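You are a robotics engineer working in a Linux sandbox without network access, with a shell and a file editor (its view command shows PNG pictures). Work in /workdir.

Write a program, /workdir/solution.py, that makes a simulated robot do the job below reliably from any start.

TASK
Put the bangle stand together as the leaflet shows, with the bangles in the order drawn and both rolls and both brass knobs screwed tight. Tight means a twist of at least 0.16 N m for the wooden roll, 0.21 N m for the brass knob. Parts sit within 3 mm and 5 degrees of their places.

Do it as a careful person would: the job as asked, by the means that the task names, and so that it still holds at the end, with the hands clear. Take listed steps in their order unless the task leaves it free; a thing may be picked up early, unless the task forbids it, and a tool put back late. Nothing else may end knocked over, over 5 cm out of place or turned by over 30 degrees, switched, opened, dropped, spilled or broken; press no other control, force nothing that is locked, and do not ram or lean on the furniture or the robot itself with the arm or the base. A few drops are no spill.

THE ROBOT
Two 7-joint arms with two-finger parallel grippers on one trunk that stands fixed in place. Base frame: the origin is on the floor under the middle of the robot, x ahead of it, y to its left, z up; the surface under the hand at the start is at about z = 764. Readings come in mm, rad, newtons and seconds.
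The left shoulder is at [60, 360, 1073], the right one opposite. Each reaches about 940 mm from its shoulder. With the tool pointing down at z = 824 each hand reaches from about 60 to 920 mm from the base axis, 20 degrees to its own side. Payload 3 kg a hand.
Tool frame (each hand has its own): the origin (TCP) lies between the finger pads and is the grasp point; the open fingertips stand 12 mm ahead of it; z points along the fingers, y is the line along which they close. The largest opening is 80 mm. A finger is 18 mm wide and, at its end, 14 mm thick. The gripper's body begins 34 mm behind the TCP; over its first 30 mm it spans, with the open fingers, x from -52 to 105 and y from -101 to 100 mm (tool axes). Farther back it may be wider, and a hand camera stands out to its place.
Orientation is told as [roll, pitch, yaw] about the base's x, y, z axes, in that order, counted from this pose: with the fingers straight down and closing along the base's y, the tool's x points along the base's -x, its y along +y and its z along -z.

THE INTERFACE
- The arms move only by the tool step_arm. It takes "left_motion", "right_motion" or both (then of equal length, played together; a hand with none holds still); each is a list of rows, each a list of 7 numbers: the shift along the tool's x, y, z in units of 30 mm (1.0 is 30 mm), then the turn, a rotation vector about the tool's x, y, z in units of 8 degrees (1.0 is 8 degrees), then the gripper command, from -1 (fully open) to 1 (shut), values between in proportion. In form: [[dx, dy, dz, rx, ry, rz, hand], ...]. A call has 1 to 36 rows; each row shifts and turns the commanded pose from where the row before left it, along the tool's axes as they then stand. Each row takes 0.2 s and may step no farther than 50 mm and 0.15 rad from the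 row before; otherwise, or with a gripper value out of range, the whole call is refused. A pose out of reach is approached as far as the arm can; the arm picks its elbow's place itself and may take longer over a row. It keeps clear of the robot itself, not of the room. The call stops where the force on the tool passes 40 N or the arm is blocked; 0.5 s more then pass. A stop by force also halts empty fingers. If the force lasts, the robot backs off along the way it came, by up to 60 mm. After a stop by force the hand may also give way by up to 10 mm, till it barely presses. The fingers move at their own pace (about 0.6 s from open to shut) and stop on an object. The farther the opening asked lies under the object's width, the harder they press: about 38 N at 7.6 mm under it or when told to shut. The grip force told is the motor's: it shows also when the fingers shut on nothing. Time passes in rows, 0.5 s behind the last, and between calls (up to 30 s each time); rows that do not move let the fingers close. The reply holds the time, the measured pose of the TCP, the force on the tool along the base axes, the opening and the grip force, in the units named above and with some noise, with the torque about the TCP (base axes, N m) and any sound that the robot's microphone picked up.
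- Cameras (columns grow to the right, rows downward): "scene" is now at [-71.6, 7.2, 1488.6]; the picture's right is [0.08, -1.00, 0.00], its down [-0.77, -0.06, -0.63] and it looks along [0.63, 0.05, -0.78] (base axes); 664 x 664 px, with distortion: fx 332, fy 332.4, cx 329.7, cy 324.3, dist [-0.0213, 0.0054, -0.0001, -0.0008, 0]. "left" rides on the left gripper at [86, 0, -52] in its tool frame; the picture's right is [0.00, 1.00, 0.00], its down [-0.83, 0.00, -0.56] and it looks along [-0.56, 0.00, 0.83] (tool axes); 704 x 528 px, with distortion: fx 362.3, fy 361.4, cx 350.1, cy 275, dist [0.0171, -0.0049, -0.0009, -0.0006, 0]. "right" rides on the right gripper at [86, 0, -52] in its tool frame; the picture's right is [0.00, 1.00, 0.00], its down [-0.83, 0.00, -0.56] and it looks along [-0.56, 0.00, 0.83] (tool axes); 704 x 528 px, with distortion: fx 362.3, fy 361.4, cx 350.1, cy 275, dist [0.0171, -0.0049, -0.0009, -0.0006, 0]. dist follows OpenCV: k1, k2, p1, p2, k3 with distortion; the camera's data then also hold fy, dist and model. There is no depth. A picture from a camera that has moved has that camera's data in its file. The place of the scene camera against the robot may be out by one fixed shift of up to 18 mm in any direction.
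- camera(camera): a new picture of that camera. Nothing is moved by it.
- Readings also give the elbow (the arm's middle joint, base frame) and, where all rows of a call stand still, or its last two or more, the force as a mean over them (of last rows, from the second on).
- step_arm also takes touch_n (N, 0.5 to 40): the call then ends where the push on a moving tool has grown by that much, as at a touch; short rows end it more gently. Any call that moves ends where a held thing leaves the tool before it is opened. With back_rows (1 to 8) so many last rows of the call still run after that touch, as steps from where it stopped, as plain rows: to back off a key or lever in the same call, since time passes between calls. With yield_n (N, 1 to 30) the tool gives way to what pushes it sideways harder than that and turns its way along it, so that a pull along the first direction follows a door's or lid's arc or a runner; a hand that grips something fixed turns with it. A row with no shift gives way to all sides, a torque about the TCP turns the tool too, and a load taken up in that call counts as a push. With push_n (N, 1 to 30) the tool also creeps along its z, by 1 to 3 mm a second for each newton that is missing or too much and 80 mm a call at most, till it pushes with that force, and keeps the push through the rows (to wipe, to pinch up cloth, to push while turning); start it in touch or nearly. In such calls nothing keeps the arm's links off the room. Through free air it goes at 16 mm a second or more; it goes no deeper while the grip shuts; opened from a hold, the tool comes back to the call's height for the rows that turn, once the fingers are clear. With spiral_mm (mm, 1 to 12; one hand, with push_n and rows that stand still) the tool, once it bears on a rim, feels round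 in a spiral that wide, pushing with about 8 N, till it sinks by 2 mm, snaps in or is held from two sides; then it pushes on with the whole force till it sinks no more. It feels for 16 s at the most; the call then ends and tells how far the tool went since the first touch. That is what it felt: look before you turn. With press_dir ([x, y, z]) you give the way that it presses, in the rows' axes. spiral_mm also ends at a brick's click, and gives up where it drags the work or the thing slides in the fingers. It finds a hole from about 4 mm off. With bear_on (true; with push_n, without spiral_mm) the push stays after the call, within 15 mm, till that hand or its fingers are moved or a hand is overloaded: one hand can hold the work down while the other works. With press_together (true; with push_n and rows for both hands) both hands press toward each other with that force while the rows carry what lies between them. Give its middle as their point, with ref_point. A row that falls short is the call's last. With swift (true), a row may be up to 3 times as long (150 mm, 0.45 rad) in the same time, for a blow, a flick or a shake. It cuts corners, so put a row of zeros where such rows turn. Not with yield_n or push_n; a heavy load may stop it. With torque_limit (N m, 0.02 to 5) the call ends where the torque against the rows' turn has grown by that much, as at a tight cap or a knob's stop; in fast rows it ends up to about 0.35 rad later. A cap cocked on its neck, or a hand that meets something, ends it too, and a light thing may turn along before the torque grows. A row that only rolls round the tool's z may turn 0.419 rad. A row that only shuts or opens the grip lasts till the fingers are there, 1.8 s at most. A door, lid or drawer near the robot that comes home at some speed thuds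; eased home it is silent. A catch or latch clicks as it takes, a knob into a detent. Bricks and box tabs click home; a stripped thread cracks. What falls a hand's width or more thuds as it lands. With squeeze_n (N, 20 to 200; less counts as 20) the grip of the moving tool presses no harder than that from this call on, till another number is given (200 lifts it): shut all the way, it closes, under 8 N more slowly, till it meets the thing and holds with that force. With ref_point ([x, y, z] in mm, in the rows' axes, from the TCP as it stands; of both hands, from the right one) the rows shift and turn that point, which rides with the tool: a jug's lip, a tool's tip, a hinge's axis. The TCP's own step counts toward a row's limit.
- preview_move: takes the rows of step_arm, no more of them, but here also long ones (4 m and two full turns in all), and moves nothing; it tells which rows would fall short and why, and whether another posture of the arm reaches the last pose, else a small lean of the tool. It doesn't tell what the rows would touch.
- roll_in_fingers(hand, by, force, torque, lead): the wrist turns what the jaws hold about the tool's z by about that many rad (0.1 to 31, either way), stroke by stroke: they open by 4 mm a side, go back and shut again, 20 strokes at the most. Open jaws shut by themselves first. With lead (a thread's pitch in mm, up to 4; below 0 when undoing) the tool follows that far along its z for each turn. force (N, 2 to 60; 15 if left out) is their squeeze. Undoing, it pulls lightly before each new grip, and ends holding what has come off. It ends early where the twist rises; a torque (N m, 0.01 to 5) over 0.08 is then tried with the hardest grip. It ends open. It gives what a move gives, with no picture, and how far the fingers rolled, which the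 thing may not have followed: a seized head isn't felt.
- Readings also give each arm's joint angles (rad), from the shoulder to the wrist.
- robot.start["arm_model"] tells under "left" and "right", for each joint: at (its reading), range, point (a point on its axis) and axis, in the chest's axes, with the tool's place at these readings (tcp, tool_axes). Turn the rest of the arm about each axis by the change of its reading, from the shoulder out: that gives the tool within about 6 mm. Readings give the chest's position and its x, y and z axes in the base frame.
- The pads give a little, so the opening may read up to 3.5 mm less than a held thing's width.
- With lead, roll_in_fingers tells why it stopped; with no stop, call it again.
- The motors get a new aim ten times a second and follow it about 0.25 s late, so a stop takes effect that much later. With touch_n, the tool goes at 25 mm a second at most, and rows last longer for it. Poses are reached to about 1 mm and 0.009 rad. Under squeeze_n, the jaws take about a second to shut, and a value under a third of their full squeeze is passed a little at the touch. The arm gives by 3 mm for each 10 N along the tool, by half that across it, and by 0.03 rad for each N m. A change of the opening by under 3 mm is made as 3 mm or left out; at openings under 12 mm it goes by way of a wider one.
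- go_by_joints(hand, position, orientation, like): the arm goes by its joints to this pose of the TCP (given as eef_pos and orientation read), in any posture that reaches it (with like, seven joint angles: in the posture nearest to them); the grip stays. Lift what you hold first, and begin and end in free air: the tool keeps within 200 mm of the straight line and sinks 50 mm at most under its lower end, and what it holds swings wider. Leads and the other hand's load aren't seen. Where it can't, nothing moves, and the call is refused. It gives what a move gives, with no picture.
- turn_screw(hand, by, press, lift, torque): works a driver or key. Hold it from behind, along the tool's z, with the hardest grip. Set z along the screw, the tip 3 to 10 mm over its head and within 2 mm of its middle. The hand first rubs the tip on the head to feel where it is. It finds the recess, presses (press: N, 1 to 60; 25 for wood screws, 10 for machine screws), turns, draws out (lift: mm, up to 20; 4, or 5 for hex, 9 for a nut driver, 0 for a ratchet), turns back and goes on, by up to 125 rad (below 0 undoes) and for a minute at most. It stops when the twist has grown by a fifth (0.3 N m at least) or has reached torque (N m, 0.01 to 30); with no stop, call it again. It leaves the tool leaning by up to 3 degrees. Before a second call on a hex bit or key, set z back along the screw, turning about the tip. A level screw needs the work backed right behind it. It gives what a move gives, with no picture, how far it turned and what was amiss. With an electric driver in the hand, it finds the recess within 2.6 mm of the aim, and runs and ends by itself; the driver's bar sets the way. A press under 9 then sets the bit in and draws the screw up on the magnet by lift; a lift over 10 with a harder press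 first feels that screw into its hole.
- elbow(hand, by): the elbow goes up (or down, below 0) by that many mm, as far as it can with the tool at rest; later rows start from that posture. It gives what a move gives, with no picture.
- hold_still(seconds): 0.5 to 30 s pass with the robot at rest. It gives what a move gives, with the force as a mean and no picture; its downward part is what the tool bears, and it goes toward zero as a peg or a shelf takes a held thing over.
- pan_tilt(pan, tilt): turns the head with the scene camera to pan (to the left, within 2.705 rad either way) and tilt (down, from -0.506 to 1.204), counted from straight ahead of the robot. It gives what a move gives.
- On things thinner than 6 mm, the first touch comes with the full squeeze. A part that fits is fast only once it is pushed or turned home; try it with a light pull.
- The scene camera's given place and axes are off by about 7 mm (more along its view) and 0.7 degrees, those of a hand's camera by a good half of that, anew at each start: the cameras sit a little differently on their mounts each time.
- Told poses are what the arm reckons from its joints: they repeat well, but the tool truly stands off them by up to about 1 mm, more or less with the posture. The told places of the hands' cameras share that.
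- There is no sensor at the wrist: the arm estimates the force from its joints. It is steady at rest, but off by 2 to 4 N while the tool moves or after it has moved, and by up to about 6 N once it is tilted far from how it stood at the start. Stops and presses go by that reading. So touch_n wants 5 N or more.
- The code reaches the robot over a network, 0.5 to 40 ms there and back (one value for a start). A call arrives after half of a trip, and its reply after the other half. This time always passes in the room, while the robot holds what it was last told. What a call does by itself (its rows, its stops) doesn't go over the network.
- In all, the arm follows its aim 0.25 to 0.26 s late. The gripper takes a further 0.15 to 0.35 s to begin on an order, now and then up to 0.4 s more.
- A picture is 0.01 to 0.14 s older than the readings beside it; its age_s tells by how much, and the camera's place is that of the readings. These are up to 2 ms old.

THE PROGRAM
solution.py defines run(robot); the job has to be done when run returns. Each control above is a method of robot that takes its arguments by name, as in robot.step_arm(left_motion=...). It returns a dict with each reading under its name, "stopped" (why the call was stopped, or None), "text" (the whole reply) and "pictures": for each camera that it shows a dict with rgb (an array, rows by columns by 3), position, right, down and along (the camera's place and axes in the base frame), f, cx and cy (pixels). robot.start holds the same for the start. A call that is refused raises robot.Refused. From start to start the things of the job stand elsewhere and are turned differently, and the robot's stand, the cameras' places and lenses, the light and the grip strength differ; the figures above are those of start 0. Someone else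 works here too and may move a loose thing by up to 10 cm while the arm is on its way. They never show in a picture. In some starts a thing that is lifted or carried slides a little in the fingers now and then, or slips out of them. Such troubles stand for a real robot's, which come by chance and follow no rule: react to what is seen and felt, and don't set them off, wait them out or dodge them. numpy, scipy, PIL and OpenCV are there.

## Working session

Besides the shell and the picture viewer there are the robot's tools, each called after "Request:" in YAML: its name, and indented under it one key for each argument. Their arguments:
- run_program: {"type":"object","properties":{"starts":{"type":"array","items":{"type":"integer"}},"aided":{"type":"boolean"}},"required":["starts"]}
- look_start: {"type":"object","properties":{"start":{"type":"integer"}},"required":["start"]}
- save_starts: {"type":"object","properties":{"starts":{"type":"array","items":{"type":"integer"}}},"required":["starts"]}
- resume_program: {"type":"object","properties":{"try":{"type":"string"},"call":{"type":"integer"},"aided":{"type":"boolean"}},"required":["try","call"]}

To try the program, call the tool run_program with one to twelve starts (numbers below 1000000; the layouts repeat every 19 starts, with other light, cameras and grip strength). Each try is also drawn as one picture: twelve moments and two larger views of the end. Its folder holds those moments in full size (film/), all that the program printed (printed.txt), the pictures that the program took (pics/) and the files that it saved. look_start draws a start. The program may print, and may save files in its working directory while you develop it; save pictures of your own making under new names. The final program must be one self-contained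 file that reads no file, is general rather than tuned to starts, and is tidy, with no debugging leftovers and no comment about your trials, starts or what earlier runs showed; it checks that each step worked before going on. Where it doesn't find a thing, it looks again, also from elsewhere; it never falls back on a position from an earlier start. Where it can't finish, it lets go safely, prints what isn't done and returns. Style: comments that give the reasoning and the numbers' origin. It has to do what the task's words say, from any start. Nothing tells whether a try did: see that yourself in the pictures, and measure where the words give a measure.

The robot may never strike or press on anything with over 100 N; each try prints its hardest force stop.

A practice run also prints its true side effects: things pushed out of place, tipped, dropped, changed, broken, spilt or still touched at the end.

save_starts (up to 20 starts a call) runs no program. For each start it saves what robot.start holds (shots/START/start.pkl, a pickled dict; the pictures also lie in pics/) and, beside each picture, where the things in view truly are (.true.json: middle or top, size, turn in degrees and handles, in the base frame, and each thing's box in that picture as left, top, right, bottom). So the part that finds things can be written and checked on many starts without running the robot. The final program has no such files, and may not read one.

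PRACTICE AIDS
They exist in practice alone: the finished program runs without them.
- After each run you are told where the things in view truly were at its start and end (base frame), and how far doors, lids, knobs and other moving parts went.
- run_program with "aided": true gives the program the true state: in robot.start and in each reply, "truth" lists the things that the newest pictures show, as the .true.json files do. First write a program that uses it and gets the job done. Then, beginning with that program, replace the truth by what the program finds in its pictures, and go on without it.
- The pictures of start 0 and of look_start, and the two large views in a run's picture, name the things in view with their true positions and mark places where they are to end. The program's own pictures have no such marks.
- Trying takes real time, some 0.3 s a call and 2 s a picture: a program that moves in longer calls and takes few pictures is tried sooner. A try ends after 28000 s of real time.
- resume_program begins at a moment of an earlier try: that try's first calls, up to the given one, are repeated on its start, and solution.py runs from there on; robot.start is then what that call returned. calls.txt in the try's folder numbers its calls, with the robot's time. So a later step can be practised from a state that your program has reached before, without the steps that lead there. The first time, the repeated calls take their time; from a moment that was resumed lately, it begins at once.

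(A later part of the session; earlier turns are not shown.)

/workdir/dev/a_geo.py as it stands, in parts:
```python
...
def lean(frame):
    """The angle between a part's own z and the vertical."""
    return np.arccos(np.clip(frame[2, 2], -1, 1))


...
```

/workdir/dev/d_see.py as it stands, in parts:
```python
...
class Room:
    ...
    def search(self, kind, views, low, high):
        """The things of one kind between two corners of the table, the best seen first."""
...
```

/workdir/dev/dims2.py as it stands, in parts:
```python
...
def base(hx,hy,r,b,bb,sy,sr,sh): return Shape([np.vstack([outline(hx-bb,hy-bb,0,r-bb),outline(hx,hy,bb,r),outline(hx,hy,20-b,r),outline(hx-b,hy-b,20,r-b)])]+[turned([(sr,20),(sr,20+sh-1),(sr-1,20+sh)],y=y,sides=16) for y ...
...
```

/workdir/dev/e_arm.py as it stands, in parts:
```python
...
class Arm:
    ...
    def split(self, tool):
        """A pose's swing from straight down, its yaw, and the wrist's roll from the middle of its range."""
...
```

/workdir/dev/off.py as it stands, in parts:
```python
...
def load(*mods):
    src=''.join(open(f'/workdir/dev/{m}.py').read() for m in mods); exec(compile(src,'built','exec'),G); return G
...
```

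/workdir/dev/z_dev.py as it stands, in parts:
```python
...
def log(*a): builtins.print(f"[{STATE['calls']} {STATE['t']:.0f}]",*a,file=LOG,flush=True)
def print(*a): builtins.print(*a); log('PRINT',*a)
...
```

```bash
cd /workdir; cat > /tmp/ts.py <<'E'
import re,sys
for d in sys.argv[1:]:
    print('==',d); row=[]; base=None; mark=''
    for l in open(f'/workdir/runs/{d}/log.txt'):
        m=re.search(r'base@\[([-\d.]+), ([-\d.]+).*hd([-\d.]+)',l)
        if m: base=[float(x) for x in m.groups()]
        if 'torque grew' in l: mark='*'
        m=re.search(r'ONSTAND (roll|knob) \[[-\d.]+, [-\d.]+, ([-\d.]+)\].*screwed([-\d.]+)',l)
        if m: row.append(f"{mark}{float(m[3]):.1f}/z{m[2]}({base[0]:.0f},{base[1]:.0f},{base[2]:.0f})"); mark=''; k=m[1]
        if ('DONE' in l or 'Trying' in l) and row: print(k,' '.join(row), l.split('PRINT')[-1].strip()[:60] if 'Trying' in l else ''); row=[]
E
python3 /tmp/ts.py 011_start23 011_start26 011_start28 011_start33
```

```text
== 011_start23
roll 4.3/z4.5(547,-30,-1) 8.7/z3.5(547,-31,-1) 13.1/z2.8(548,-31,-1) 17.5/z1.9(548,-32,-1) 21.9/z0.9(549,-32,-1) *25.2/z0.2(548,-33,-3) 
roll 4.3/z4.1(548,-33,-3) 8.7/z3.2(549,-33,-3) 13.1/z2.4(550,-33,-3) 17.5/z1.5(550,-33,-3) 21.9/z0.7(552,-32,-2) *23.7/z0.4(553,-31,-2) *25.4/z0.5(611,-82,-89) 
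knob 4.5/z5.5(564,-28,-10) 8.9/z4.2(564,-29,-10) 13.3/z3.7(565,-28,-10) 17.7/z2.7(566,-28,-11) 22.1/z1.5(565,-32,-11) 26.5/z0.9(568,-28,-11) 30.7/z0.7(569,-30,-11) 34.9/z-0.3(571,-26,-11) *37.3/z-0.8(573,-28,-12) *38.5/z-0.7(574,-29,-13) 
== 011_start26
roll 4.3/z4.6(595,-73,0) 8.7/z3.9(596,-73,0) 13.1/z2.8(596,-73,0) 17.5/z1.9(596,-73,0) 21.9/z1.1(596,-74,0) *25.3/z-0.0(597,-76,-1) 
roll 4.3/z4.2(600,-73,-1) 8.7/z3.4(600,-73,-1) 13.1/z2.6(603,-74,-0) 17.5/z1.7(604,-76,-0) 21.9/z0.8(603,-76,-0) *25.2/z-0.3(603,-80,-1) 
== 011_start28
roll 4.3/z4.6(646,20,-0) 8.7/z3.7(646,20,-0) 13.1/z2.8(647,20,-0) 17.6/z2.0(648,20,-1) 21.9/z1.1(648,20,-1) *25.6/z0.4(647,19,-4) 
roll 4.3/z4.2(649,20,-3) 8.7/z3.2(651,22,-3) 13.1/z2.5(651,22,-3) 17.5/z1.6(653,24,-3) 21.9/z0.8(654,25,-3) *25.1/z0.2(657,28,-3) *25.4/z0.3(659,28,-2) 
knob 4.6/z5.9(657,24,-2) 9.0/z4.6(659,25,-3) *9.7/z4.8(659,25,-3) *14.1/z3.8(661,26,-4) 18.5/z2.6(661,25,-4) 22.9/z1.5(662,26,-4) *26.3/z1.2(661,22,-11) 30.5/z0.8(668,23,-6) *34.1/z-0.0(670,23,-7) 38.3/z-0.4(671,23,-7) *38.8/z-0.4(672,23,-8) *39.2/z-2.8(666,22,-13) 
knob 4.4/z7.5(677,29,-8) 8.8/z7.7(681,30,-10) Trying again, as the knob is not on its seat.
== 011_start33
roll 4.3/z4.3(596,19,-1) 8.7/z3.4(596,18,-1) 13.1/z2.5(596,18,-1) 17.5/z1.6(596,18,-1) 21.9/z0.7(596,17,-1) *25.1/z0.0(598,16,-0) *25.2/z0.2(599,16,-2) 
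roll 4.3/z4.2(598,14,-2) 8.7/z3.4(598,14,-2) 13.1/z2.5(599,15,-2) 17.5/z1.7(600,14,-1) 21.9/z1.0(600,15,-1) *25.2/z-0.1(606,17,-3) 
knob 4.4/z5.8(606,16,-4) 8.8/z6.3(606,17,-4) 13.2/z4.1(606,17,-4) 17.6/z3.6(606,17,-4) 22.0/z2.1(607,16,-4) 26.4/z1.4(608,17,-4) 30.6/z1.0(609,17,-5) 34.8/z0.4(610,16,-5) *37.8/z0.1(612,16,-6) *38.0/z0.1(614,16,-6) *38.2/z-0.2(616,15,-6) 
```

```bash
cd /workdir; n=$(grep -m1 -n 'ONSTAND knob.*screwed34.8' runs/011_start33/log.txt | sed -E 's/.*:\[([0-9]+) .*/\1/'); W=130 dev/lg 011_start33 $n $((n+48)) 'fit [0-9.]+ moved.* (rolls)' | grep -v '^\[[0-9 ]*\] look' | sed -E 's/fit ([0-9.]+) moved[^ ]* [0-9.]*deg/fit \1/; s/ lean[0-9.]+ err[^ ]*//' | head -120
```

```text
[634 920] fit 0.80 base@[610.2,16.1,788.5] yaw-95.0 hd-4.9
[634 920] fit 0.72 base@[610.2,16.2,788.5] yaw-95.0 hd-5.0
[634 920] fit 0.49 knob@[616.4,75.0,881.4] yaw-130.0 
[634 920] ONSTAND knob [1.2,0.7,0.4] lean0.0 screwed34.83
[635 921] . l 1 [616.5,75.1,886.6] F [0.2,1.3,0.3] Tz 0.31 g 38.7 0.0 
[636 922] . l 1 [616.5,75.2,886.6] F [0.4,1.5,0.3] Tz 0.29 g 27.3 36.0 
[637 930] . l 36 push_n: 18,torque_limit: 0.3 [617.6,73.0,885.5] F [-2.3,0.3,15.9] Tz 0.15 g 27.3 35.8 
[638 938] . l 36 push_n: 18,torque_limit: 0.3 [616.5,72.3,884.5] F [-4.4,-2.0,17.9] Tz 0.24 g 27.0 36.1 
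[639 939] . l 36 push_n: 18,torque_limit: 0.3 [616.2,72.3,884.6] F [-1.0,0.0,1.8] Tz 0.27 g 27.0 35.8 STOP3 the torque grew by the
[640 940] . l 4 push_n: 20 [616.9,72.4,884.4] F [-5.9,3.2,19.9] Tz 0.34 g 27.0 35.5 
[641 942] . l 4 push_n: 20 [616.9,72.3,884.4] F [-3.3,3.2,18.7] Tz 0.5 g 27.3 36.5 
[642 943] . l 1 [616.8,72.4,884.3] F [0.2,0.7,0.5] Tz 0.23 g 39.0 0.1 
[643 944] . l 4 [616.8,72.4,884.4] F [0.2,0.7,0.5] Tz 0.23 g 39.0 0.1 
[644 945] . l 1 [616.3,72.8,887.5] F [0.1,0.5,0.7] Tz 0.08 g 39.0 0.0 
[645 946] . l 1 [617.2,72.7,896.9] F [1.8,0.8,1.3] Tz 0.1 g 39.0 0.0 
[646 948] . l 8 [617.2,72.0,897.0] F [-0.4,0.5,1.9] Tz 0.06 g 39.0 0.0 
[647 949] . l 1 [617.3,72.1,896.8] F [-0.3,0.7,1.8] Tz 0.06 g 39.0 0.0 
[648 949] fit 0.82 base@[611.7,16.0,788.3] yaw-96.0 hd-5.6
[648 949] fit 0.72 base@[611.6,15.7,788.4] yaw-96.0 hd-5.7
[648 949] fit 0.46 knob@[618.3,74.2,881.0] yaw60.0 
[648 949] ONSTAND knob [0.9,0.3,0.1] lean0.0 screwed37.78
[649 950] . l 1 [618.8,74.6,886.7] F [-0.3,-0.2,2.2] Tz 0.2 g 39.0 0.1 
[650 951] . l 1 [618.9,74.5,886.8] F [0.1,-0.3,2.0] Tz 0.2 g 27.0 35.9 
[651 953] . l 36 push_n: 18,torque_limit: 0.3 [618.6,73.9,885.0] F [-2.6,0.6,2.6] Tz -0.01 g 26.1 36.0 STOP6 the torque grew by th
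[652 955] . l 4 push_n: 20 [620.0,73.8,884.6] F [-3.8,3.1,19.5] Tz 0.36 g 26.1 36.2 
[653 956] . l 4 push_n: 20 [620.3,73.8,884.5] F [-4.3,4.0,22.3] Tz 0.52 g 26.1 35.3 
[654 958] . l 1 [620.2,73.8,884.6] F [0.0,-0.3,2.9] Tz 0.22 g 39.0 0.1 
[655 959] . l 4 [620.2,73.8,884.6] F [-0.1,-0.3,2.9] Tz 0.22 g 39.0 0.1 
[656 960] . l 1 [619.3,73.8,886.9] F [0.4,1.0,2.5] Tz 0.06 g 39.0 0.0 
[657 961] . l 1 [619.7,74.5,896.1] F [-0.4,3.1,1.4] Tz -0.07 g 39.0 0.2 
[658 961] . l 1 [619.7,74.1,896.2] F [-0.6,2.8,1.7] Tz -0.06 g 39.0 0.1 
[659 961] fit 0.76 base@[614.2,15.8,788.1] yaw-96.0 hd-5.7
[659 961] fit 0.70 base@[614.2,15.7,788.3] yaw-96.0 hd-5.7
[659 961] fit 0.49 knob@[619.1,72.6,880.9] yaw58.0 
[659 961] ONSTAND knob [-0.3,-1.1,0.1] lean0.0 screwed38.03
[660 962] . l 1 [619.1,72.7,886.9] F [0.3,2.1,2.0] Tz 0.28 g 39.0 0.1 
[661 964] . l 1 [619.2,72.8,886.4] F [0.3,1.9,1.9] Tz 0.31 g 26.1 36.4 
[662 965] . l 36 push_n: 18,torque_limit: 0.3 [619.0,72.7,886.1] F [-1.7,1.4,3.2] Tz 0.04 g 26.1 36.0 STOP3 the torque grew by the
[663 966] . l 4 push_n: 20 [620.8,72.5,885.8] F [-5.0,4.4,19.5] Tz 0.37 g 26.1 35.8 
[664 967] . l 4 push_n: 20 [621.1,72.6,885.4] F [-5.5,3.9,19.8] Tz 0.34 g 26.4 35.3 
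[665 969] . l 4 push_n: 20 [621.2,72.5,884.9] F [-6.5,2.8,19.4] Tz 0.66 g 26.1 35.8 
[666 970] . l 1 [621.5,72.6,884.9] F [-2.2,1.4,0.5] Tz 0.1 g 39.3 0.1 
[667 972] . l 4 [621.5,72.6,885.0] F [-2.2,1.4,0.6] Tz 0.1 g 39.3 0.1 
[668 972] . l 1 [620.7,72.5,886.0] F [-2.9,-0.3,0.1] Tz 0.11 g 39.3 0.0 
[669 973] . l 1 [620.9,72.9,896.6] F [-0.7,-0.4,-0.3] Tz 0.01 g 39.3 0.0 
[670 974] . l 1 [621.3,73.3,896.3] F [-0.7,0.2,0.1] Tz 0.01 g 39.3 0.1 
[671 974] fit 0.61 base@[615.6,14.6,788.9] yaw-96.0 hd-5.6
[671 974] fit 0.54 base@[615.6,14.9,788.4] yaw-96.0 hd-5.8
[671 974] fit 0.48 knob@[621.6,72.9,881.7] yaw58.0 
[671 974] ONSTAND knob [0.2,0.2,-0.2] lean0.0 screwed38.17
[671 974] PRINT The left knob took a twist of 0.56 N m.
[671 974] DONE base@[615.6,14.7,789.0] yaw-96.0 | knob@[621.3,72.6,881.9] lean0.0 err[0.3,0.6,-0.1] til
[671 974] STEP knob right real 3162
[672 975] . l 1 [621.0,72.5,919.8] F [-2.1,1.1,0.8] Tz 0.23 g 39.3 0.1 
[673 978] . l 12 [327.8,478.7,1079.4] F [0.6,0.7,1.3] Tz -0.04 g 39.3 0.0 
[674 979] . l 1 [330.1,480.7,1080.2] F [0.3,2.4,0.9] Tz 0.1 g 39.3 0.1 
[675 979] direct knob [707.0,-230.0,783.0] r[707.1,-230.5,788.2] sw[-0.0,0.0] roll-0.98
[676 980] . r 1 [330.2,-480.7,1079.8] F [-0.6,-0.9,0.3] Tz 0.1 g 38.7 0.1 
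[677 983] . r 12 [705.9,-230.9,866.0] F [0.8,2.0,0.0] Tz 0.05 g 38.7 0.0 
[678 984] . r 1 [707.9,-231.5,868.3] F [1.2,1.1,-0.5] Tz 0.06 g 38.7 0.0 
[679 984] . r 1 [707.8,-231.6,868.2] F [1.1,1.1,-0.4] Tz 0.04 g 38.7 0.1 
[680 984] fit 0.64 knob@[707.3,-231.5,783.2] yaw-90.0 
[680 984] fit 0.32 knob@[701.2,-232.9,783.1] yaw-90.0 
[680 984] fit 0.69 knob@[708.0,-231.5,781.8] yaw-90.0 
[680 984] fit 0.69 knob@[708.2,-231.5,781.5] yaw-90.0 
[681 984] direct knob [707.0,-231.0,783.0] r[707.3,-231.5,788.0] sw[0.0,-0.0] roll-0.97
[682 986] . r 1 [707.9,-232.6,868.0] F [1.1,1.3,-0.7] Tz 0.13 g 38.7 0.0 
```

```bash
cd /workdir/dev; cat > /tmp/bo.py <<'E'
import pickle,glob,sys,re,numpy as np
for d in sys.argv[1:]:
    L=[l for l in open(f'/workdir/runs/{d}/log.txt')]
    n=None; print('==',d)
    for l in L:
        m=re.search(r'\] +look (\d+) (.*)',l)
        if m: n=int(m[1]); tl=m[2]
        m=re.search(r'ONSTAND (\w+ bangle) (\[.*\]) lean([\d.]+)',l)
        if m:
            e=pickle.load(open(f'/workdir/runs/{d}/v{n:03}.pkl','rb')); T=e['truth']
            b=[t for t in T if t['name']==m[1]]
            if not b: continue
            c=np.array(b[0]['centre']); r=min((t for t in T if t['name'].endswith('roll')),key=lambda t:np.linalg.norm(np.array(t['centre'])-c))
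            o=e['base'][:2,:2].T@(c-r['centre'])[:2]
            print(f'{m[1]:14} seen {m[2]:20} lean {m[3]} true {o.round(1)} |{np.linalg.norm(o):.1f}| z{c[2]}',tl)
E
python3 /tmp/bo.py 011_start23 011_start26 011_start28 011_start33
```

```text
== 011_start23
red bangle     seen [1.4, 2.0, -1.0]     lean 1.2 true [1.8 1.3] |2.2| z800.0 r[574.6, 28.2, 904.9] sw[-0.0, -1.0] roll-0.04
blue bangle    seen [-1.3, -2.9, -0.6]   lean 0.5 true [-1.3 -4.3] |4.5| z800.0 r[554.1, -86.0, 905.3] sw[-0.0, -0.0] roll0.02
yellow bangle  seen [2.3, 1.0, 1.7]      lean 1.7 true [ 3.1 -0.5] |3.2| z814.0 l[574.1, 30.8, 904.0] sw[-0.0, -0.0] roll-0.04
white bangle   seen [-0.5, -0.0, 1.4]    lean 3.6 true [-0.6 -2.2] |2.2| z814.0 l[553.7, -82.7, 903.7] sw[-1.0, -0.0] roll0.00
green bangle   seen [3.1, 0.3, -1.6]     lean 1.0 true [ 3.1 -0.5] |3.2| z828.0 r[573.9, 29.2, 905.2] sw[0.0, -0.0] roll-0.05
purple bangle  seen [0.0, -0.5, -1.0]    lean 1.8 true [0. 0.] |0.0| z828.0 l[553.0, -86.1, 903.4] sw[-0.0, -0.0] roll0.03
== 011_start26
red bangle     seen [4.2, -1.6, 1.1]     lean 0.4 true [ 5. -1.] |5.1| z800.0 r[604.8, -20.3, 903.2] sw[-0.0, -0.0] roll0.04
blue bangle    seen [1.2, -0.3, 0.8]     lean 1.6 true [1. 0.] |1.0| z800.0 r[602.6, -137.0, 903.9] sw[-0.0, -0.0] roll0.02
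yellow bangle  seen [0.3, -1.3, 0.7]     lean 1.7 true [ 1. -2.] |2.2| z814.0 l[603.2, -22.6, 904.5] sw[-1.0, -0.0] roll-0.02
white bangle   seen [-2.3, -5.2, 0.7]    lean 3.8 true [-1.9 -4. ] |4.5| z814.0 r[602.4, -138.6, 903.7] sw[-1.0, 0.0] roll-0.01
green bangle   seen [-0.0, 1.9, 0.4]     lean 3.1 true [1. 4.] |4.1| z828.0 r[602.8, -22.6, 903.1] sw[0.0, -0.0] roll0.04
purple bangle  seen [0.4, -0.7, -0.6]    lean 0.9 true [1. 0.] |1.0| z828.0 l[601.8, -137.9, 903.8] sw[-0.0, 0.0] roll0.03
== 011_start28
red bangle     seen [2.5, 2.2, 0.9]      lean 1.5 true [2.9 4.1] |5.0| z800.0 r[659.9, 84.0, 903.6] sw[1.0, -1.0] roll0.03
blue bangle    seen [0.0, -1.6, 2.2]     lean 2.7 true [-0.8 -4. ] |4.1| z800.0 l[654.6, -29.7, 903.9] sw[1.0, 0.0] roll0.03
yellow bangle  seen [-0.2, 0.7, 2.1]     lean 0.7 true [ 1.1 -2. ] |2.2| z814.0 l[658.4, 87.9, 904.4] sw[0.0, -0.0] roll0.05
white bangle   seen [0.8, 0.6, 1.5]      lean 3.8 true [0.9 2. ] |2.2| z814.0 r[653.9, -30.1, 903.6] sw[-2.0, 1.0] roll-0.05
green bangle   seen [0.5, -1.2, -1.3]    lean 0.9 true [ 0. -1.] |1.0| z828.0 l[660.0, 85.1, 903.7] sw[-0.0, -0.0] roll0.04
purple bangle  seen [-0.2, -0.7, -1.4]   lean 0.3 true [-1. -0.] |1.0| z828.0 l[655.0, -30.8, 903.7] sw[1.0, 0.0] roll0.03
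== 011_start33
red bangle     seen [-0.8, -3.0, -1.1]   lean 1.4 true [-0.7 -4.1] |4.1| z800.0 r[611.2, 75.9, 904.9] sw[0.0, -0.0] roll-0.03
blue bangle    seen [-0.2, -4.3, 0.8]    lean 1.1 true [-0.7 -5.1] |5.1| z800.0 l[602.5, -40.9, 904.3] sw[-0.0, -0.0] roll-0.05
yellow bangle  seen [-1.1, 0.1, 0.5]     lean 1.0 true [0. 0.] |0.0| z814.0 l[609.2, 76.7, 904.1] sw[-0.0, -1.0] roll-0.02
white bangle   seen [0.0, 1.0, 1.0]      lean 3.5 true [-0.2  3. ] |3.0| z814.0 r[601.8, -44.0, 905.2] sw[-1.0, 3.0] roll0.02
green bangle   seen [-0.7, 1.9, -1.1]    lean 0.9 true [-0.1  1. ] |1.0| z828.0 r[611.3, 74.2, 905.5] sw[0.0, 0.0] roll-0.02
purple bangle  seen [2.7, -3.6, -0.5]    lean 1.9 true [ 2.3 -3.9] |4.5| z828.0 l[602.5, -40.2, 903.2] sw[0.0, -0.0] roll-0.04
```

```bash
cd /workdir; grep -n 'STEP bar' runs/011_start26/log.txt | head; W=175 dev/lg 011_start26 440 520 '^\[[0-9 ]*\] +\. .* 1 [0-9]+s +\[' | head -90
```

```text
681:[462 687] STEP bar top real 1913
751:[511 745] STEP bar top real 2052
855:[585 841] STEP bar top real 2276
966:[662 942] STEP bar top real 2515
1097:[760 1063] STEP bar top real 2789
1152:[805 1137] STEP bar top real 2945
1205:[848 1212] STEP bar top real 3101
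[440 662] look 56 l[607.4,201.6,867.5] sw[-0.0,-0.0] roll1.05
[440 662] fit 0.67 moved[0.6,0.0,-0.8] 0.6deg bangle@[607.7,201.5,779.2] lean0.1 err[-0.3,-0.5,-0.8] yaw-89.0 
[440 662] fit 0.67 moved[0.3,0.0,-3.5] 0.8deg bangle@[608.0,201.5,778.7] lean0.4 err[0.0,-0.5,-1.3] yaw-89.0 
[440 662] fit 0.67 moved[1.1,0.0,-1.0] 0.7deg bangle@[608.2,201.5,778.5] lean0.5 err[0.2,-0.5,-1.5] yaw-89.0 
[440 662] fit 0.63 moved[1.0,-0.3,-0.2] 0.1deg knob@[698.0,178.3,783.4] lean0.0 err[-1.0,-0.7,0.4] yaw-89.0 
[440 662] fit 0.17 moved[1.4,-0.2,0.0] 0.0deg knob@[699.4,178.1,783.2] lean180.0 err[0.4,-0.9,0.2] yaw-89.0 
[440 662] fit 0.71 moved[2.2,-0.2,-5.4] 2.6deg knob@[700.3,178.1,781.1] lean2.6 err[1.3,-0.9,-1.9] yaw-89.0 
[440 662] fit 0.71 moved[3.4,-0.5,-2.6] 2.4deg knob@[700.4,178.1,780.9] lean2.4 err[1.4,-0.9,-2.1] yaw-89.0 
[441 662] direct purple bangle [608.0,202.0,779.0] l[607.7,201.5,787.5] sw[-0.0,0.0] roll1.04
[443 667] . l 21 touch_n: 8 [608.1,201.6,788.1] F [1.3,-1.1,-0.2] Tz -0.01 g 69.9 0.0 
[445 670] . l 2 [607.8,201.5,823.6] F [0.1,-1.2,-0.8] Tz -0.1 g 59.0 37.8 
[446 671] . l 4 [607.4,201.9,918.7] F [1.6,-2.0,-0.7] Tz 0.05 g 59.0 37.7 
[447 674] . l 12 [601.8,-136.6,919.9] F [1.4,-1.8,-1.4] Tz 0.04 g 59.0 37.4 
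[451 676] look 57 l[602.6,-137.2,914.7] sw[-0.0,-0.0] roll0.04
[451 676] fit 0.73 moved[-0.1,1.1,-0.4] 0.3deg bangle@[602.6,-136.1,906.0] lean0.3 err[-0.4,0.9,-1.0] yaw-173.0 
[451 676] held True tcp [1.0,-0.0,15.7] tilt0.3
[451 676] fit 0.56 moved[-0.4,-0.7,-1.7] 0.1deg base@[602.5,-79.9,787.3] lean0.1 err[-0.5,0.1,-1.7] yaw-90.0 hd-0.6
[451 676] fit 0.51 moved[-0.0,0.2,0.4] 0.0deg rolls hd-0.6
[454 681] . l 13 touch_n: 8 [601.8,-138.8,851.6] F [0.6,-0.7,0.7] Tz 0.02 g 59.0 38.1 
[454 681] CAMEDOWN 16.2 xy [-0.2,-0.0] purple bangle@[601.8,-137.7,842.9] lean0.3 err[-0.2,0.3,-1.1] yaw-174.0
[460 686] . l 2 [601.6,-138.5,904.1] F [0.4,-2.0,-0.6] Tz -0.12 g 69.9 0.0 
[462 687] look 58 l[601.8,-137.9,903.8] sw[-0.0,0.0] roll0.03
[462 687] fit 0.59 moved[0.1,-0.2,-1.6] 0.1deg base@[602.5,-79.9,787.4] lean0.1 err[-0.5,0.1,-1.6] yaw-90.0 hd-0.6
[462 687] fit 0.58 moved[-0.0,0.3,0.4] 0.0deg rolls hd-0.6
[462 687] fit 0.69 moved[0.5,-0.8,-0.6] 0.9deg bangle@[602.4,-138.3,826.2] lean0.9 err[-0.6,-0.3,-1.8] yaw-173.0 
[462 687] ONSTAND purple bangle [0.4,-0.7,-0.6] lean0.9 screwed25.17
[462 687] DONE base@[602.5,-79.6,787.8] lean0.1 err[-0.5,0.4,-1.2] yaw-90.0 | purple bangle@[601.9,-137.5,826.9] lean0.1 err[-1.1,0.5,-1.1] tilt0 yaw-173.0
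[462 687] STEP bar top real 1913
[463 691] . l 16 [331.5,479.8,1080.9] F [0.0,-2.3,-1.3] Tz -0.07 g 69.9 0.0 
[464 691] direct bar [740.0,-111.0,776.0] r[740.1,-110.5,787.9] sw[-1.0,0.0] roll-0.35
[466 696] . r 14 [738.4,-109.9,867.4] F [1.0,-1.5,-2.0] Tz 0.0 g 43.0 0.1 
[468 696] look 59 r[739.1,-109.7,866.4] sw[-1.0,-0.0] roll-0.35
[468 696] fit 0.69 moved[-0.1,2.4,-2.6] 0.8deg bar@[740.0,-108.2,776.4] lean0.1 err[-0.0,0.8,-2.6] yaw47.0 hd-43.1
[468 696] fit 0.72 moved[0.4,0.6,-3.8] 1.2deg bar@[740.4,-107.6,775.6] lean1.3 err[0.4,1.4,-3.4] yaw47.0 hd-43.1
[468 696] fit 0.72 moved[0.3,3.0,-0.1] 1.6deg bar@[740.4,-107.6,775.5] lean0.8 err[0.4,1.4,-3.5] yaw47.0 hd-43.1
[469 696] direct bar [740.0,-108.0,776.0] r[740.0,-108.1,787.5] sw[-0.0,0.0] roll-0.32
[471 702] . r 21 touch_n: 8 [739.8,-108.3,787.3] F [-0.8,0.9,0.7] Tz 0.28 g 43.0 0.1 
[473 705] . r 2 [739.2,-108.2,821.5] F [2.1,1.0,-1.6] Tz 0.09 g 31.1 37.9 
[474 706] . r 3 [739.0,-108.1,905.1] F [2.4,-1.3,-2.0] Tz -0.04 g 31.1 38.2 
[475 708] . r 6 [601.7,-79.6,915.6] F [1.9,-0.2,0.1] Tz 0.03 g 31.1 37.6 
[477 709] look 60 r[601.8,-79.3,915.7] sw[-0.0,0.0] roll0.30
[477 709] fit 0.74 moved[0.0,0.8,0.7] 0.2deg bar@[601.8,-78.5,905.3] lean0.1 err[-0.2,1.5,-1.7] yaw89.0 hd-0.6
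[477 709] held True tcp [-0.0,-0.8,16.4] tilt0.1
[477 709] fit 0.49 moved[1.2,3.4,0.1] 0.7deg base@[603.6,-76.2,789.1] lean0.0 err[0.6,3.8,0.1] yaw-90.0 hd0.1
[477 709] fit 0.00 moved[0.0,0.0,0.0] 0.0deg rolls hd0.1
[480 710] look 61 r[602.8,-77.1,915.6] sw[-0.0,0.0] roll0.31
[480 710] fit 0.75 moved[0.0,0.0,0.0] 0.1deg bar@[602.8,-76.3,905.2] lean0.2 err[-0.2,0.7,-1.8] yaw90.0 hd0.2
[480 710] held True tcp [0.0,-0.8,16.4] tilt0.3
[480 710] fit 0.44 moved[-2.8,-3.6,-0.3] 1.7deg base@[600.9,-79.8,788.7] lean0.0 err[-2.1,0.2,-0.3] yaw-90.0 hd1.7
[480 710] fit 0.77 moved[-0.1,-0.0,0.0] 0.0deg rolls hd1.7
[483 712] look 62 r[600.3,-80.0,915.1] sw[-0.0,0.0] roll0.34
[483 712] fit 0.68 moved[-0.0,-0.0,0.3] 0.2deg bar@[600.3,-79.2,905.0] lean0.3 err[0.3,0.8,-2.0] yaw92.0 hd1.6
[483 712] held True tcp [0.0,-0.8,16.1] tilt0.4
[483 712] fit 0.31 moved[-0.2,0.1,-0.2] 0.9deg base@[600.5,-79.7,788.8] lean0.0 err[-2.5,0.3,-0.2] yaw-90.0 hd2.6
[483 712] PRINT Trying again,as the stand is not where it was.
[485 713] look 63 r[600.3,-80.0,915.1] sw[-0.0,0.0] roll0.34
[485 713] fit 0.70 moved[0.0,-0.0,-0.0] 0.1deg bar@[600.3,-79.2,904.9] lean0.4 err[0.3,0.8,-2.1] yaw92.0 hd1.6
[485 713] held True tcp [0.1,-0.7,16.2] tilt0.5
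[487 716] . r 5 [733.6,-72.1,902.4] F [2.3,-2.9,-0.6] Tz 0.11 g 31.1 37.7 
[488 717] . r 3 [732.6,-71.8,819.2] F [1.2,-0.3,-0.7] Tz 0.08 g 31.1 38.4 
[490 718] look 64 r[732.5,-72.2,818.8] sw[-0.0,0.0] roll0.91
[490 718] fit 0.75 moved[-0.0,-0.0,0.0] 0.1deg bar@[732.0,-71.6,808.7] lean0.2 err[0.0,0.4,-2.3] tilt1 yaw120.0 hd30.4
[490 718] held True tcp [0.1,-0.7,16.1] tilt0.6
[492 721] . r 9 touch_n: 8 [733.4,-72.2,787.6] F [0.3,0.2,5.4] Tz 0.23 g 31.1 38.1 
[494 723] . r 2 [732.7,-73.2,866.8] F [1.9,-1.4,-2.1] Tz 0.05 g 43.0 0.0 
[494 723] SETDOWN r[732.7,-73.2,866.8] sw[-0.0,0.0] roll0.91 bar@[733.0,-71.5,779.0] lean0.0 err[-0.0,0.5,0.0] yaw120.0
[495 727] . r 16 [329.9,-480.6,1079.2] F [1.7,0.1,-0.7] Tz 0.14 g 43.0 0.0 
[497 731] . l 10 [574.0,139.8,1079.7] F [0.2,-2.7,0.8] Tz -0.24 g 80.0 0.0 
[499 732] look 65 l[574.5,140.6,1080.2] sw[0.0,34.0] roll0.91
[500 733] . l 4 [701.7,95.9,1079.3] F [1.1,-0.6,-0.4] Tz 0.04 g 80.0 0.0 
[502 734] look 66 l[701.6,96.1,1079.6] sw[0.0,12.0] roll1.08
[503 737] . l 12 [331.4,480.0,1081.2] F [2.2,-2.8,-0.1] Tz 0.13 g 80.0 0.0 
[505 740] . r 7 [572.6,-288.8,1079.2] F [0.2,1.6,-0.5] Tz 0.12 g 80.0 0.1 
[507 741] look 67 r[572.8,-289.5,1078.9] sw[-0.0,34.0] roll-0.82
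[508 742] . r 4 [699.0,-244.3,1079.9] F [-0.6,-2.5,-1.8] Tz -0.1 g 80.0 0.0 
[510 743] look 68 r[699.1,-244.3,1079.6] sw[-0.0,12.0] roll-0.92
[511 745] . r 10 [330.2,-481.1,1079.6] F [1.7,-0.7,-0.1] Tz 0.01 g 80.0 0.0 
[511 745] SURVEY True real 2052 leaflet 0.56 [901.0,15.0,898.0] L0 | base 0.00 [602.0,-82.0,782.0] L0 | roll 0.49 [603.0,-23.0,825.0] L0 | roll 0.41 [602.0,-139.0,826.0] L0 | 
[511 745] STEP bar top real 2052
[512 745] direct bar [733.0,-75.0,778.0] r[732.8,-74.6,787.5] sw[-0.0,-0.0] roll0.91
[514 769] . r 15 [732.3,-74.8,868.1] F [1.0,-0.2,-1.5] Tz 0.07 g 43.0 0.2 
[516 770] look 69 r[731.3,-74.7,866.9] sw[-0.0,-0.0] roll0.91
[516 770] fit 0.75 moved[0.4,3.2,-1.8] 0.3deg bar@[733.2,-71.4,777.2] lean0.2 err[0.2,0.6,-1.8] yaw120.0 hd30.3
[516 770] fit 0.76 moved[-0.1,0.1,-3.3] 0.9deg bar@[733.2,-71.4,776.9] lean1.0 err[0.2,0.6,-2.1] yaw120.0 hd30.3
[516 770] fit 0.76 moved[0.3,3.2,-0.8] 1.0deg bar@[733.2,-71.4,776.9] lean1.0 err[0.2,0.6,-2.1] yaw120.0 hd30.3
[517 770] direct bar [733.0,-71.0,777.0] r[733.2,-71.4,787.5] sw[-0.0,-0.0] roll0.90
[519 776] . r 21 touch_n: 8 [732.0,-71.5,787.4] F [2.2,-2.3,-1.5] Tz 0.28 g 43.0 0.0 
```

```bash
cd /workdir; W=200 dev/lg 011_start26 18 80 '^\[[0-9 ]*\] +\. ' | head -50; W=200 dev/lg 011_start33 150 192 '^\[[0-9 ]*\] +\. ' | tail -22
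```

```text
[19 29] look 4 r[699.7,-189.7,1079.9] sw[-0.0,12.0] roll-0.99
[20 32] SURVEY True real 129 leaflet 0.59 [901.0,16.0,898.0] L1 | base 0.00 [593.0,-74.0,781.0] L0 | bar 0.62 [737.0,-106.0,777.0] L0 | red bangle 0.71 [612.0,-254.0,780.0] L0 | purple bangle 0.71 [60
[20 32] STEP roll left real 129
[20 32] direct roll [718.0,55.0,792.0] None
[20 32] move roll [718.0,55.0,792.0] upright None None
[22 32] move roll [718.0,55.0,792.0] lying l[715.7,52.9,792.2] sw[-0.0,0.0] roll-1.24 (53,42)
[26 68] look 5 l[715.4,53.7,873.1] sw[0.0,0.0] roll-1.24
[26 68] fit 0.03 moved[-1.2,1.2,-0.0] 2.6deg roll@[707.8,48.8,794.0] lean90.0 err[-19.2,82.8,-0.0] tilt90 yaw176.0 
[26 68] PRINT Trying again,as the roll is not where it was.
[32 79] look 6 l[513.2,190.5,1078.7] sw[-0.0,34.0] roll0.89
[35 81] look 7 l[639.7,146.3,1078.8] sw[-0.0,12.0] roll1.05
[41 89] look 8 r[513.6,-339.1,1079.4] sw[-0.0,34.0] roll-0.80
[44 91] look 9 r[640.0,-293.9,1079.9] sw[-0.0,12.0] roll-0.88
[45 94] SURVEY True real 265 leaflet 0.62 [901.0,15.0,897.0] L0 | base 0.00 [593.0,-74.0,781.0] L0 | bar 0.62 [739.0,-111.0,775.0] L0 | purple bangle 0.71 [607.0,202.0,780.0] L0 | blue bangle 0.70 [60
[45 94] STEP roll left real 265
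[45 94] direct roll [760.0,-248.0,792.0] None
[45 94] move roll [760.0,-248.0,792.0] upright None None
[47 94] move roll [760.0,-248.0,792.0] lying r[763.0,-248.2,792.2] sw[0.0,1.0] roll-1.17 (53,42)
[51 125] look 10 r[763.2,-248.7,871.2] sw[0.0,1.0] roll-1.17
[51 125] fit 0.57 moved[-0.0,3.2,-1.3] 0.2deg roll@[771.3,-247.0,792.7] lean89.9 err[-0.7,1.0,-1.3] tilt90 yaw77.0 
[51 125] fit 0.56 moved[0.3,-0.1,-3.4] 1.9deg roll@[771.6,-247.1,792.2] lean89.5 err[-0.4,0.9,-1.8] tilt90 yaw77.0 
[51 125] fit 0.56 moved[0.3,3.1,0.1] 1.5deg roll@[771.6,-247.1,792.2] lean89.4 err[-0.4,0.9,-1.8] tilt90 yaw77.0 
[51 125] fit 0.59 moved[0.2,2.8,-0.7] 0.3deg knob@[708.9,-319.5,782.9] lean0.0 err[-0.1,0.5,-0.1] yaw-89.0 
[51 125] fit 0.33 moved[-0.8,6.2,-0.1] 0.2deg knob@[708.1,-313.3,782.5] lean180.0 err[-0.9,6.7,-0.5] yaw-89.0 
[51 125] fit 0.70 moved[0.4,-1.1,-5.1] 1.8deg knob@[709.3,-320.6,780.8] lean1.8 err[0.3,-0.6,-2.2] yaw-89.0 
[51 125] fit 0.72 moved[0.7,1.4,-3.1] 1.7deg knob@[709.3,-320.9,780.4] lean1.7 err[0.3,-0.9,-2.6] yaw-89.0 
[51 125] direct roll [760.0,-244.0,793.0] None
[51 125] move roll [760.0,-244.0,793.0] upright None None
[53 125] move roll [760.0,-244.0,793.0] lying r[763.0,-245.1,792.7] sw[-0.0,-0.0] roll-1.18 (53,42)
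[59 136] look 11 r[763.0,-245.3,827.5] sw[0.0,0.0] roll-1.18
[59 136] fit 0.55 moved[0.5,0.0,0.4] 0.4deg roll@[771.8,-247.2,827.9] lean90.5 err[-0.2,0.8,-1.1] tilt90 yaw76.0 
[59 136] held True tcp [0.5,-0.1,35.5] tilt90.3
[65 145] look 12 r[492.4,80.1,823.1] sw[0.0,0.0] roll0.51
[65 145] fit 0.52 moved[-0.0,0.4,-0.4] 0.2deg roll@[487.9,88.2,823.2] lean90.2 err[-1.1,1.2,-0.8] tilt90 yaw-150.0 
[65 145] held True tcp [0.1,0.0,35.2] tilt90.5
[69 150] SETDOWN r[492.1,79.5,872.8] sw[0.0,0.0] roll0.52 roll@[488.3,88.1,794.0] lean90.0 err[-22.7,-10.9,-0.0] tilt90 yaw30.0
[69 150] direct roll [494.0,78.0,794.0] None
[71 150] move roll [494.0,78.0,794.0] upright r[486.5,91.2,794.0] sw[-39.0,-23.0] roll-0.41 (53,42)
[74 155] look 13 r[486.5,90.8,874.5] sw[-39.0,-22.0] roll-0.40
[74 155] fit 0.18 moved[-3.2,-2.1,0.1] 0.1deg roll@[485.0,86.0,794.1] lean90.0 err[-37.0,-19.0,0.1] tilt90 yaw30.0 
[74 155] PRINT Trying again,as the roll is not where it was.
[157 247] fit 0.93 moved[0.3,-0.9,-0.3] 0.1deg base@[596.5,16.7,788.7] lean0.0 err[0.5,-0.3,-0.3] yaw-91.0 hd-0.9
[157 247] fit 0.92 moved[6.3,-1.3,-0.3] 5.8deg base@[596.4,16.7,788.7] lean0.0 err[0.4,-0.3,-0.3] yaw-91.0 hd-0.9
[157 247] fit 0.60 moved[-0.5,-0.2,-0.8] 0.2deg roll@[596.9,74.5,837.9] lean0.2 err[-0.1,-0.5,-0.1] yaw148.0 
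[157 247] ONSTAND roll [-0.5,-0.4,0.7] lean0.2 screwed21.90
[171 269] look 21 l[598.2,75.1,864.0] sw[0.0,0.0] roll2.19
[171 269] fit 0.92 moved[1.6,-0.8,-0.2] 0.4deg base@[598.1,16.0,788.8] lean0.0 err[0.1,-0.0,-0.2] yaw-90.0 hd-0.4
[171 269] fit 0.92 moved[7.6,-1.1,-0.2] 6.4deg base@[598.1,16.0,788.8] lean0.0 err[0.1,-0.0,-0.2] yaw-90.0 hd-0.5
[171 269] fit 0.63 moved[-0.4,-0.1,-0.7] 0.2deg roll@[598.1,73.9,837.3] lean0.2 err[0.1,-0.1,-0.7] yaw-37.0 
[171 269] ONSTAND roll [-0.3,-0.2,0.0] lean0.2 screwed25.12
[181 278] look 22 l[600.2,73.0,864.1] sw[0.0,-0.0] roll2.12
[181 278] fit 0.88 moved[0.7,-0.4,-0.3] 1.4deg base@[598.8,15.6,788.7] lean0.0 err[0.8,-0.4,-0.3] yaw-92.0 hd-1.8
[181 278] fit 0.88 moved[6.8,-0.7,-0.3] 4.6deg base@[598.8,15.6,788.7] lean0.0 err[0.8,-0.4,-0.3] yaw-92.0 hd-1.9
[181 278] fit 0.62 moved[-0.5,-0.1,0.2] 0.2deg roll@[600.1,73.4,837.5] lean0.2 err[0.1,-0.6,-0.5] yaw-39.0 
[181 278] ONSTAND roll [-0.6,-0.3,0.2] lean0.2 screwed25.19
[181 278] PRINT The left roll took a twist of 0.36 N m.
[181 278] DONE base@[598.8,15.6,788.7] lean0.0 err[0.8,-0.4,-0.3] yaw-92.0 | roll@[600.7,73.5,837.2] lean0.0 err[0.7,-0.5,-0.8] tilt0 yaw-39.0
[181 278] STEP roll right real 860
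[181 278] direct roll [774.0,-93.0,792.0] None
[185 284] move roll [774.0,-93.0,792.0] upright r[775.3,-123.3,792.1] sw[26.0,15.0] roll1.59 (80,42)
[190 291] look 23 r[774.5,-122.9,871.8] sw[26.0,14.0] roll1.58
[190 291] fit 0.24 moved[6.7,-0.3,1.0] 5.2deg roll@[786.2,-103.5,795.0] lean90.1 err[-1.8,-6.5,1.0] tilt90 yaw30.0 
[190 291] PRINT Trying again,as the roll is not where it was.
```

```bash
cd /workdir; W=200 dev/lg 011_start26 63 74 'fit ' | head -30; grep -h SETDOWN runs/01[01]_*/log.txt | cut -c1-170; grep -h 'SURVEY' runs/011_start26/log.txt | sed -n 3p | tr '|' '\n' | grep roll
```

```text
[63 144] . r 1 [492.4,80.2,823.1] F [0.6,-0.7,-1.0] Tz 0.1 g 40.7 37.9 
[64 145] . r 1 [492.4,80.1,823.1] F [0.8,-0.9,-1.3] Tz 0.11 g 40.7 37.9 
[65 145] look 12 r[492.4,80.1,823.1] sw[0.0,0.0] roll0.51
[65 145] held True tcp [0.1,0.0,35.2] tilt90.5
[66 146] . r 1 [492.2,78.9,824.1] F [0.7,0.0,-1.9] Tz 0.02 g 40.7 37.9 
[67 148] . r 9 touch_n: 8 [492.9,80.1,793.0] F [-0.2,-1.3,-2.0] Tz 0.24 g 40.7 38.2 STOP9 touch
[68 149] . r 1 [492.9,80.0,792.9] F [-0.4,-1.3,-2.0] Tz 0.24 g 52.7 0.0 
[69 150] . r 2 [492.1,79.5,872.8] F [1.7,-1.0,-0.9] Tz 0.02 g 52.7 0.0 
[69 150] SETDOWN r[492.1,79.5,872.8] sw[0.0,0.0] roll0.52 roll@[488.3,88.1,794.0] lean90.0 err[-22.7,-10.9,-0.0] tilt90 yaw30.0
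[69 150] direct roll [494.0,78.0,794.0] None
[71 150] move roll [494.0,78.0,794.0] upright r[486.5,91.2,794.0] sw[-39.0,-23.0] roll-0.41 (53,42)
[72 154] . r 8 [486.6,90.8,874.9] F [-0.6,-1.8,2.6] Tz 0.11 g 52.7 0.0 
[73 155] . r 1 [486.5,90.8,874.5] F [-1.0,-2.2,2.4] Tz 0.17 g 52.7 0.0 
[74 155] look 13 r[486.5,90.8,874.5] sw[-39.0,-22.0] roll-0.40
[74 155] PRINT Trying again,as the roll is not where it was.
[44 94]  SETDOWN l[491.4, -103.1, 873.1] sw[0.0, -0.0] roll0.04 roll@[492.1, -94.7, 794.0] lean90.0 err[2.1, 0.3, -0.0] tilt90 yaw-180.0
[66 122]  SETDOWN l[762.2, 234.8, 901.0] sw[-45.0, 0.0] roll-1.55 roll@[763.2, 234.8, 817.5] lean0.0 err[0.2, -1.2, 0.5] tilt0 yaw120.0
[43 91]  SETDOWN l[720.3, 104.8, 901.7] sw[-38.0, 22.0] roll-1.86 roll@[719.8, 104.2, 817.5] lean0.0 err[-1.2, -0.8, 0.5] tilt0 yaw60.0
[182 273]  SETDOWN r[511.3, -253.0, 899.3] sw[-52.0, 30.0] roll-0.89 roll@[511.0, -254.7, 817.5] lean0.0 err[-0.0, -0.7, 0.5] tilt0 yaw89.0
[43 90]  SETDOWN l[681.3, 348.5, 912.2] sw[-0.0, 0.0] roll0.80 roll@[684.1, 348.3, 817.5] lean0.0 err[-0.9, -0.7, 0.5] tilt0 yaw-75.0
[44 89]  SETDOWN l[683.5, 58.7, 900.8] sw[42.0, -42.0] roll0.06 roll@[683.7, 57.0, 817.5] lean0.0 err[0.7, 1.0, 0.5] tilt0 yaw-135.0
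[148 236]  SETDOWN r[458.1, -195.6, 902.8] sw[-57.0, -15.0] roll-0.57 roll@[458.2, -197.0, 817.5] lean0.0 err[0.2, -2.0, 0.5] tilt0 yaw116.0
[635 919]  SETDOWN r[519.7, -226.0, 869.0] sw[3.0, -1.0] roll0.33 knob@[520.4, -225.6, 783.6] lean0.0 err[0.4, 0.4, 0.6] tilt0 yaw-18.0
[682 992]  SETDOWN r[518.8, -229.9, 867.6] sw[3.0, -1.0] roll0.27 knob@[519.5, -227.1, 783.6] lean0.0 err[0.5, 0.9, 0.6] tilt0 yaw39.0
[730 1067]  SETDOWN r[520.5, -243.7, 866.9] sw[2.0, -1.0] roll0.33 knob@[520.7, -242.7, 783.6] lean0.0 err[-0.3, -0.7, 0.6] tilt0 yaw99.0
[822 1228]  SETDOWN r[698.5, -198.8, 868.6] sw[1.0, -4.0] roll-0.73 knob@[701.2, -197.7, 783.6] lean0.0 err[2.2, 0.3, 0.6] tilt0 yaw54.0
[69 150]  SETDOWN r[492.1, 79.5, 872.8] sw[0.0, 0.0] roll0.52 roll@[488.3, 88.1, 794.0] lean90.0 err[-22.7, -10.9, -0.0] tilt90 yaw30.0
[119 242]  SETDOWN l[489.0, 87.7, 913.4] sw[41.0, -41.0] roll0.18 roll@[489.7, 88.6, 817.5] lean0.0 err[0.7, 0.6, 0.5] tilt0 yaw-63.0
[221 384]  SETDOWN l[489.4, 86.7, 901.5] sw[41.0, -42.0] roll0.19 roll@[489.6, 86.8, 817.5] lean0.0 err[0.6, 1.8, 0.5] tilt0 yaw97.0
[494 723]  SETDOWN r[732.7, -73.2, 866.8] sw[-0.0, 0.0] roll0.91 bar@[733.0, -71.5, 779.0] lean0.0 err[-0.0, 0.5, 0.0] tilt0 yaw120.0
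[567 818]  SETDOWN r[736.2, -221.8, 865.1] sw[0.0, -0.0] roll0.85 bar@[736.9, -222.2, 779.0] lean0.0 err[-0.1, 0.8, 0.0] tilt0 yaw105.0
[643 915]  SETDOWN r[736.6, -224.2, 865.7] sw[1.0, 0.0] roll0.87 bar@[737.1, -223.1, 779.0] lean0.0 err[0.1, 0.9, 0.0] tilt0 yaw105.0
[739 1033]  SETDOWN r[735.4, -210.0, 865.8] sw[-3.0, 1.0] roll0.50 bar@[735.9, -208.8, 779.0] lean0.0 err[-0.1, 0.2, 0.0] tilt0 yaw90.0
[787 1114]  SETDOWN r[736.7, -206.7, 866.2] sw[0.0, 0.0] roll0.57 bar@[737.1, -208.1, 779.0] lean0.0 err[0.1, 0.9, 0.0] tilt0 yaw90.0
[831 1188]  SETDOWN r[750.4, -204.6, 865.5] sw[0.0, 0.0] roll0.32 bar@[751.6, -205.6, 779.0] lean0.0 err[-0.4, 0.4, 0.0] tilt0 yaw75.0
[45 92]  SETDOWN l[461.6, 95.8, 883.9] sw[-0.0, 0.0] roll-1.00 roll@[463.8, 80.8, 785.0] lean90.0 err[-0.2, -0.2, -0.0] tilt90 yaw-135.0
[67 120]  SETDOWN l[463.6, 217.1, 891.1] sw[-45.0, -0.0] roll-1.33 roll@[464.3, 216.2, 808.5] lean0.0 err[0.3, -0.8, -0.5] tilt0 yaw124.0
[169 269]  SETDOWN r[539.4, -155.1, 889.7] sw[-0.0, -0.0] roll-1.20 roll@[543.1, -143.6, 794.0] lean90.0 err[-3.9, -0.6, -0.0] tilt90 yaw0.0
[192 297]  SETDOWN r[557.8, -144.6, 899.6] sw[43.0, 11.0] roll1.55 roll@[559.0, -144.5, 817.5] lean0.0 err[0.0, 0.5, 0.5] tilt0 yaw-64.0
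[473 636]  SETDOWN l[543.6, 188.8, 868.1] sw[-15.0, -0.0] roll-0.73 bar@[543.8, 187.0, 779.0] lean0.0 err[-0.2, 0.0, 0.0] tilt0 yaw-90.0
[47 98]  SETDOWN l[414.2, 83.5, 864.0] sw[1.0, 0.0] roll-0.12 roll@[414.9, 78.6, 785.0] lean90.0 err[-2.1, 0.6, -0.0] tilt90 yaw0.0
[70 131]  SETDOWN r[413.4, 84.8, 868.2] sw[0.0, -0.0] roll-0.13 roll@[414.6, 80.2, 785.0] lean90.0 err[3.6, -0.8, -0.0] tilt90 yaw180.0
[93 157]  SETDOWN r[703.7, 67.0, 901.5] sw[43.0, 0.0] roll0.93 roll@[703.5, 65.4, 817.5] lean0.0 err[0.5, -0.6, 0.5] tilt0 yaw-92.0
[233 374]  SETDOWN r[727.9, -89.2, 890.2] sw[0.0, 1.0] roll-0.89 roll@[735.3, -99.4, 794.0] lean90.0 err[1.3, -1.4, -0.0] tilt90 yaw15.0
[257 405]  SETDOWN r[734.9, -98.3, 901.2] sw[58.0, 15.0] roll-1.21 roll@[735.5, -98.5, 817.5] lean0.0 err[0.5, -0.5, 0.5] tilt0 yaw-128.0
[713 1023]  SETDOWN r[600.1, -189.8, 867.9] sw[3.0, -4.0] roll-0.57 knob@[601.3, -189.5, 783.6] lean0.0 err[2.3, 0.5, 0.6] tilt0 yaw-62.0
[764 1107]  SETDOWN r[736.3, -113.5, 868.6] sw[1.0, -3.0] roll-0.84 knob@[737.4, -112.3, 783.6] lean0.0 err[2.4, -1.3, 0.6] tilt0 yaw-42.0
[808 1182]  SETDOWN r[735.4, -116.1, 869.2] sw[0.0, -3.0] roll-0.95 knob@[737.3, -115.0, 783.6] lean0.0 err[1.3, -1.0, 0.6] tilt0 yaw-30.0
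[852 1262]  SETDOWN r[735.0, -115.2, 866.9] sw[-0.0, -1.0] roll-1.15 knob@[738.3, -115.4, 783.6] lean0.0 err[1.3, -1.4, 0.6] tilt0 yaw-30.0
[896 1339]  SETDOWN r[736.2, -113.7, 867.4] sw[2.0, -0.0] roll0.43 knob@[737.3, -113.0, 783.6] lean0.0 err[1.3, 0.0, 0.6] tilt0 yaw-30.0
[945 1417]  SETDOWN r[496.6, 17.6, 881.8] sw[1.0, -2.0] roll-0.96 knob@[496.9, 18.8, 803.6] lean0.0 err[-0.1, -0.2, 20.6] tilt0 yaw-90.0
 roll 0.49 [526.0, 94.0, 793.0] L90 
 roll 0.41 [722.0, -47.0, 793.0] L90
```

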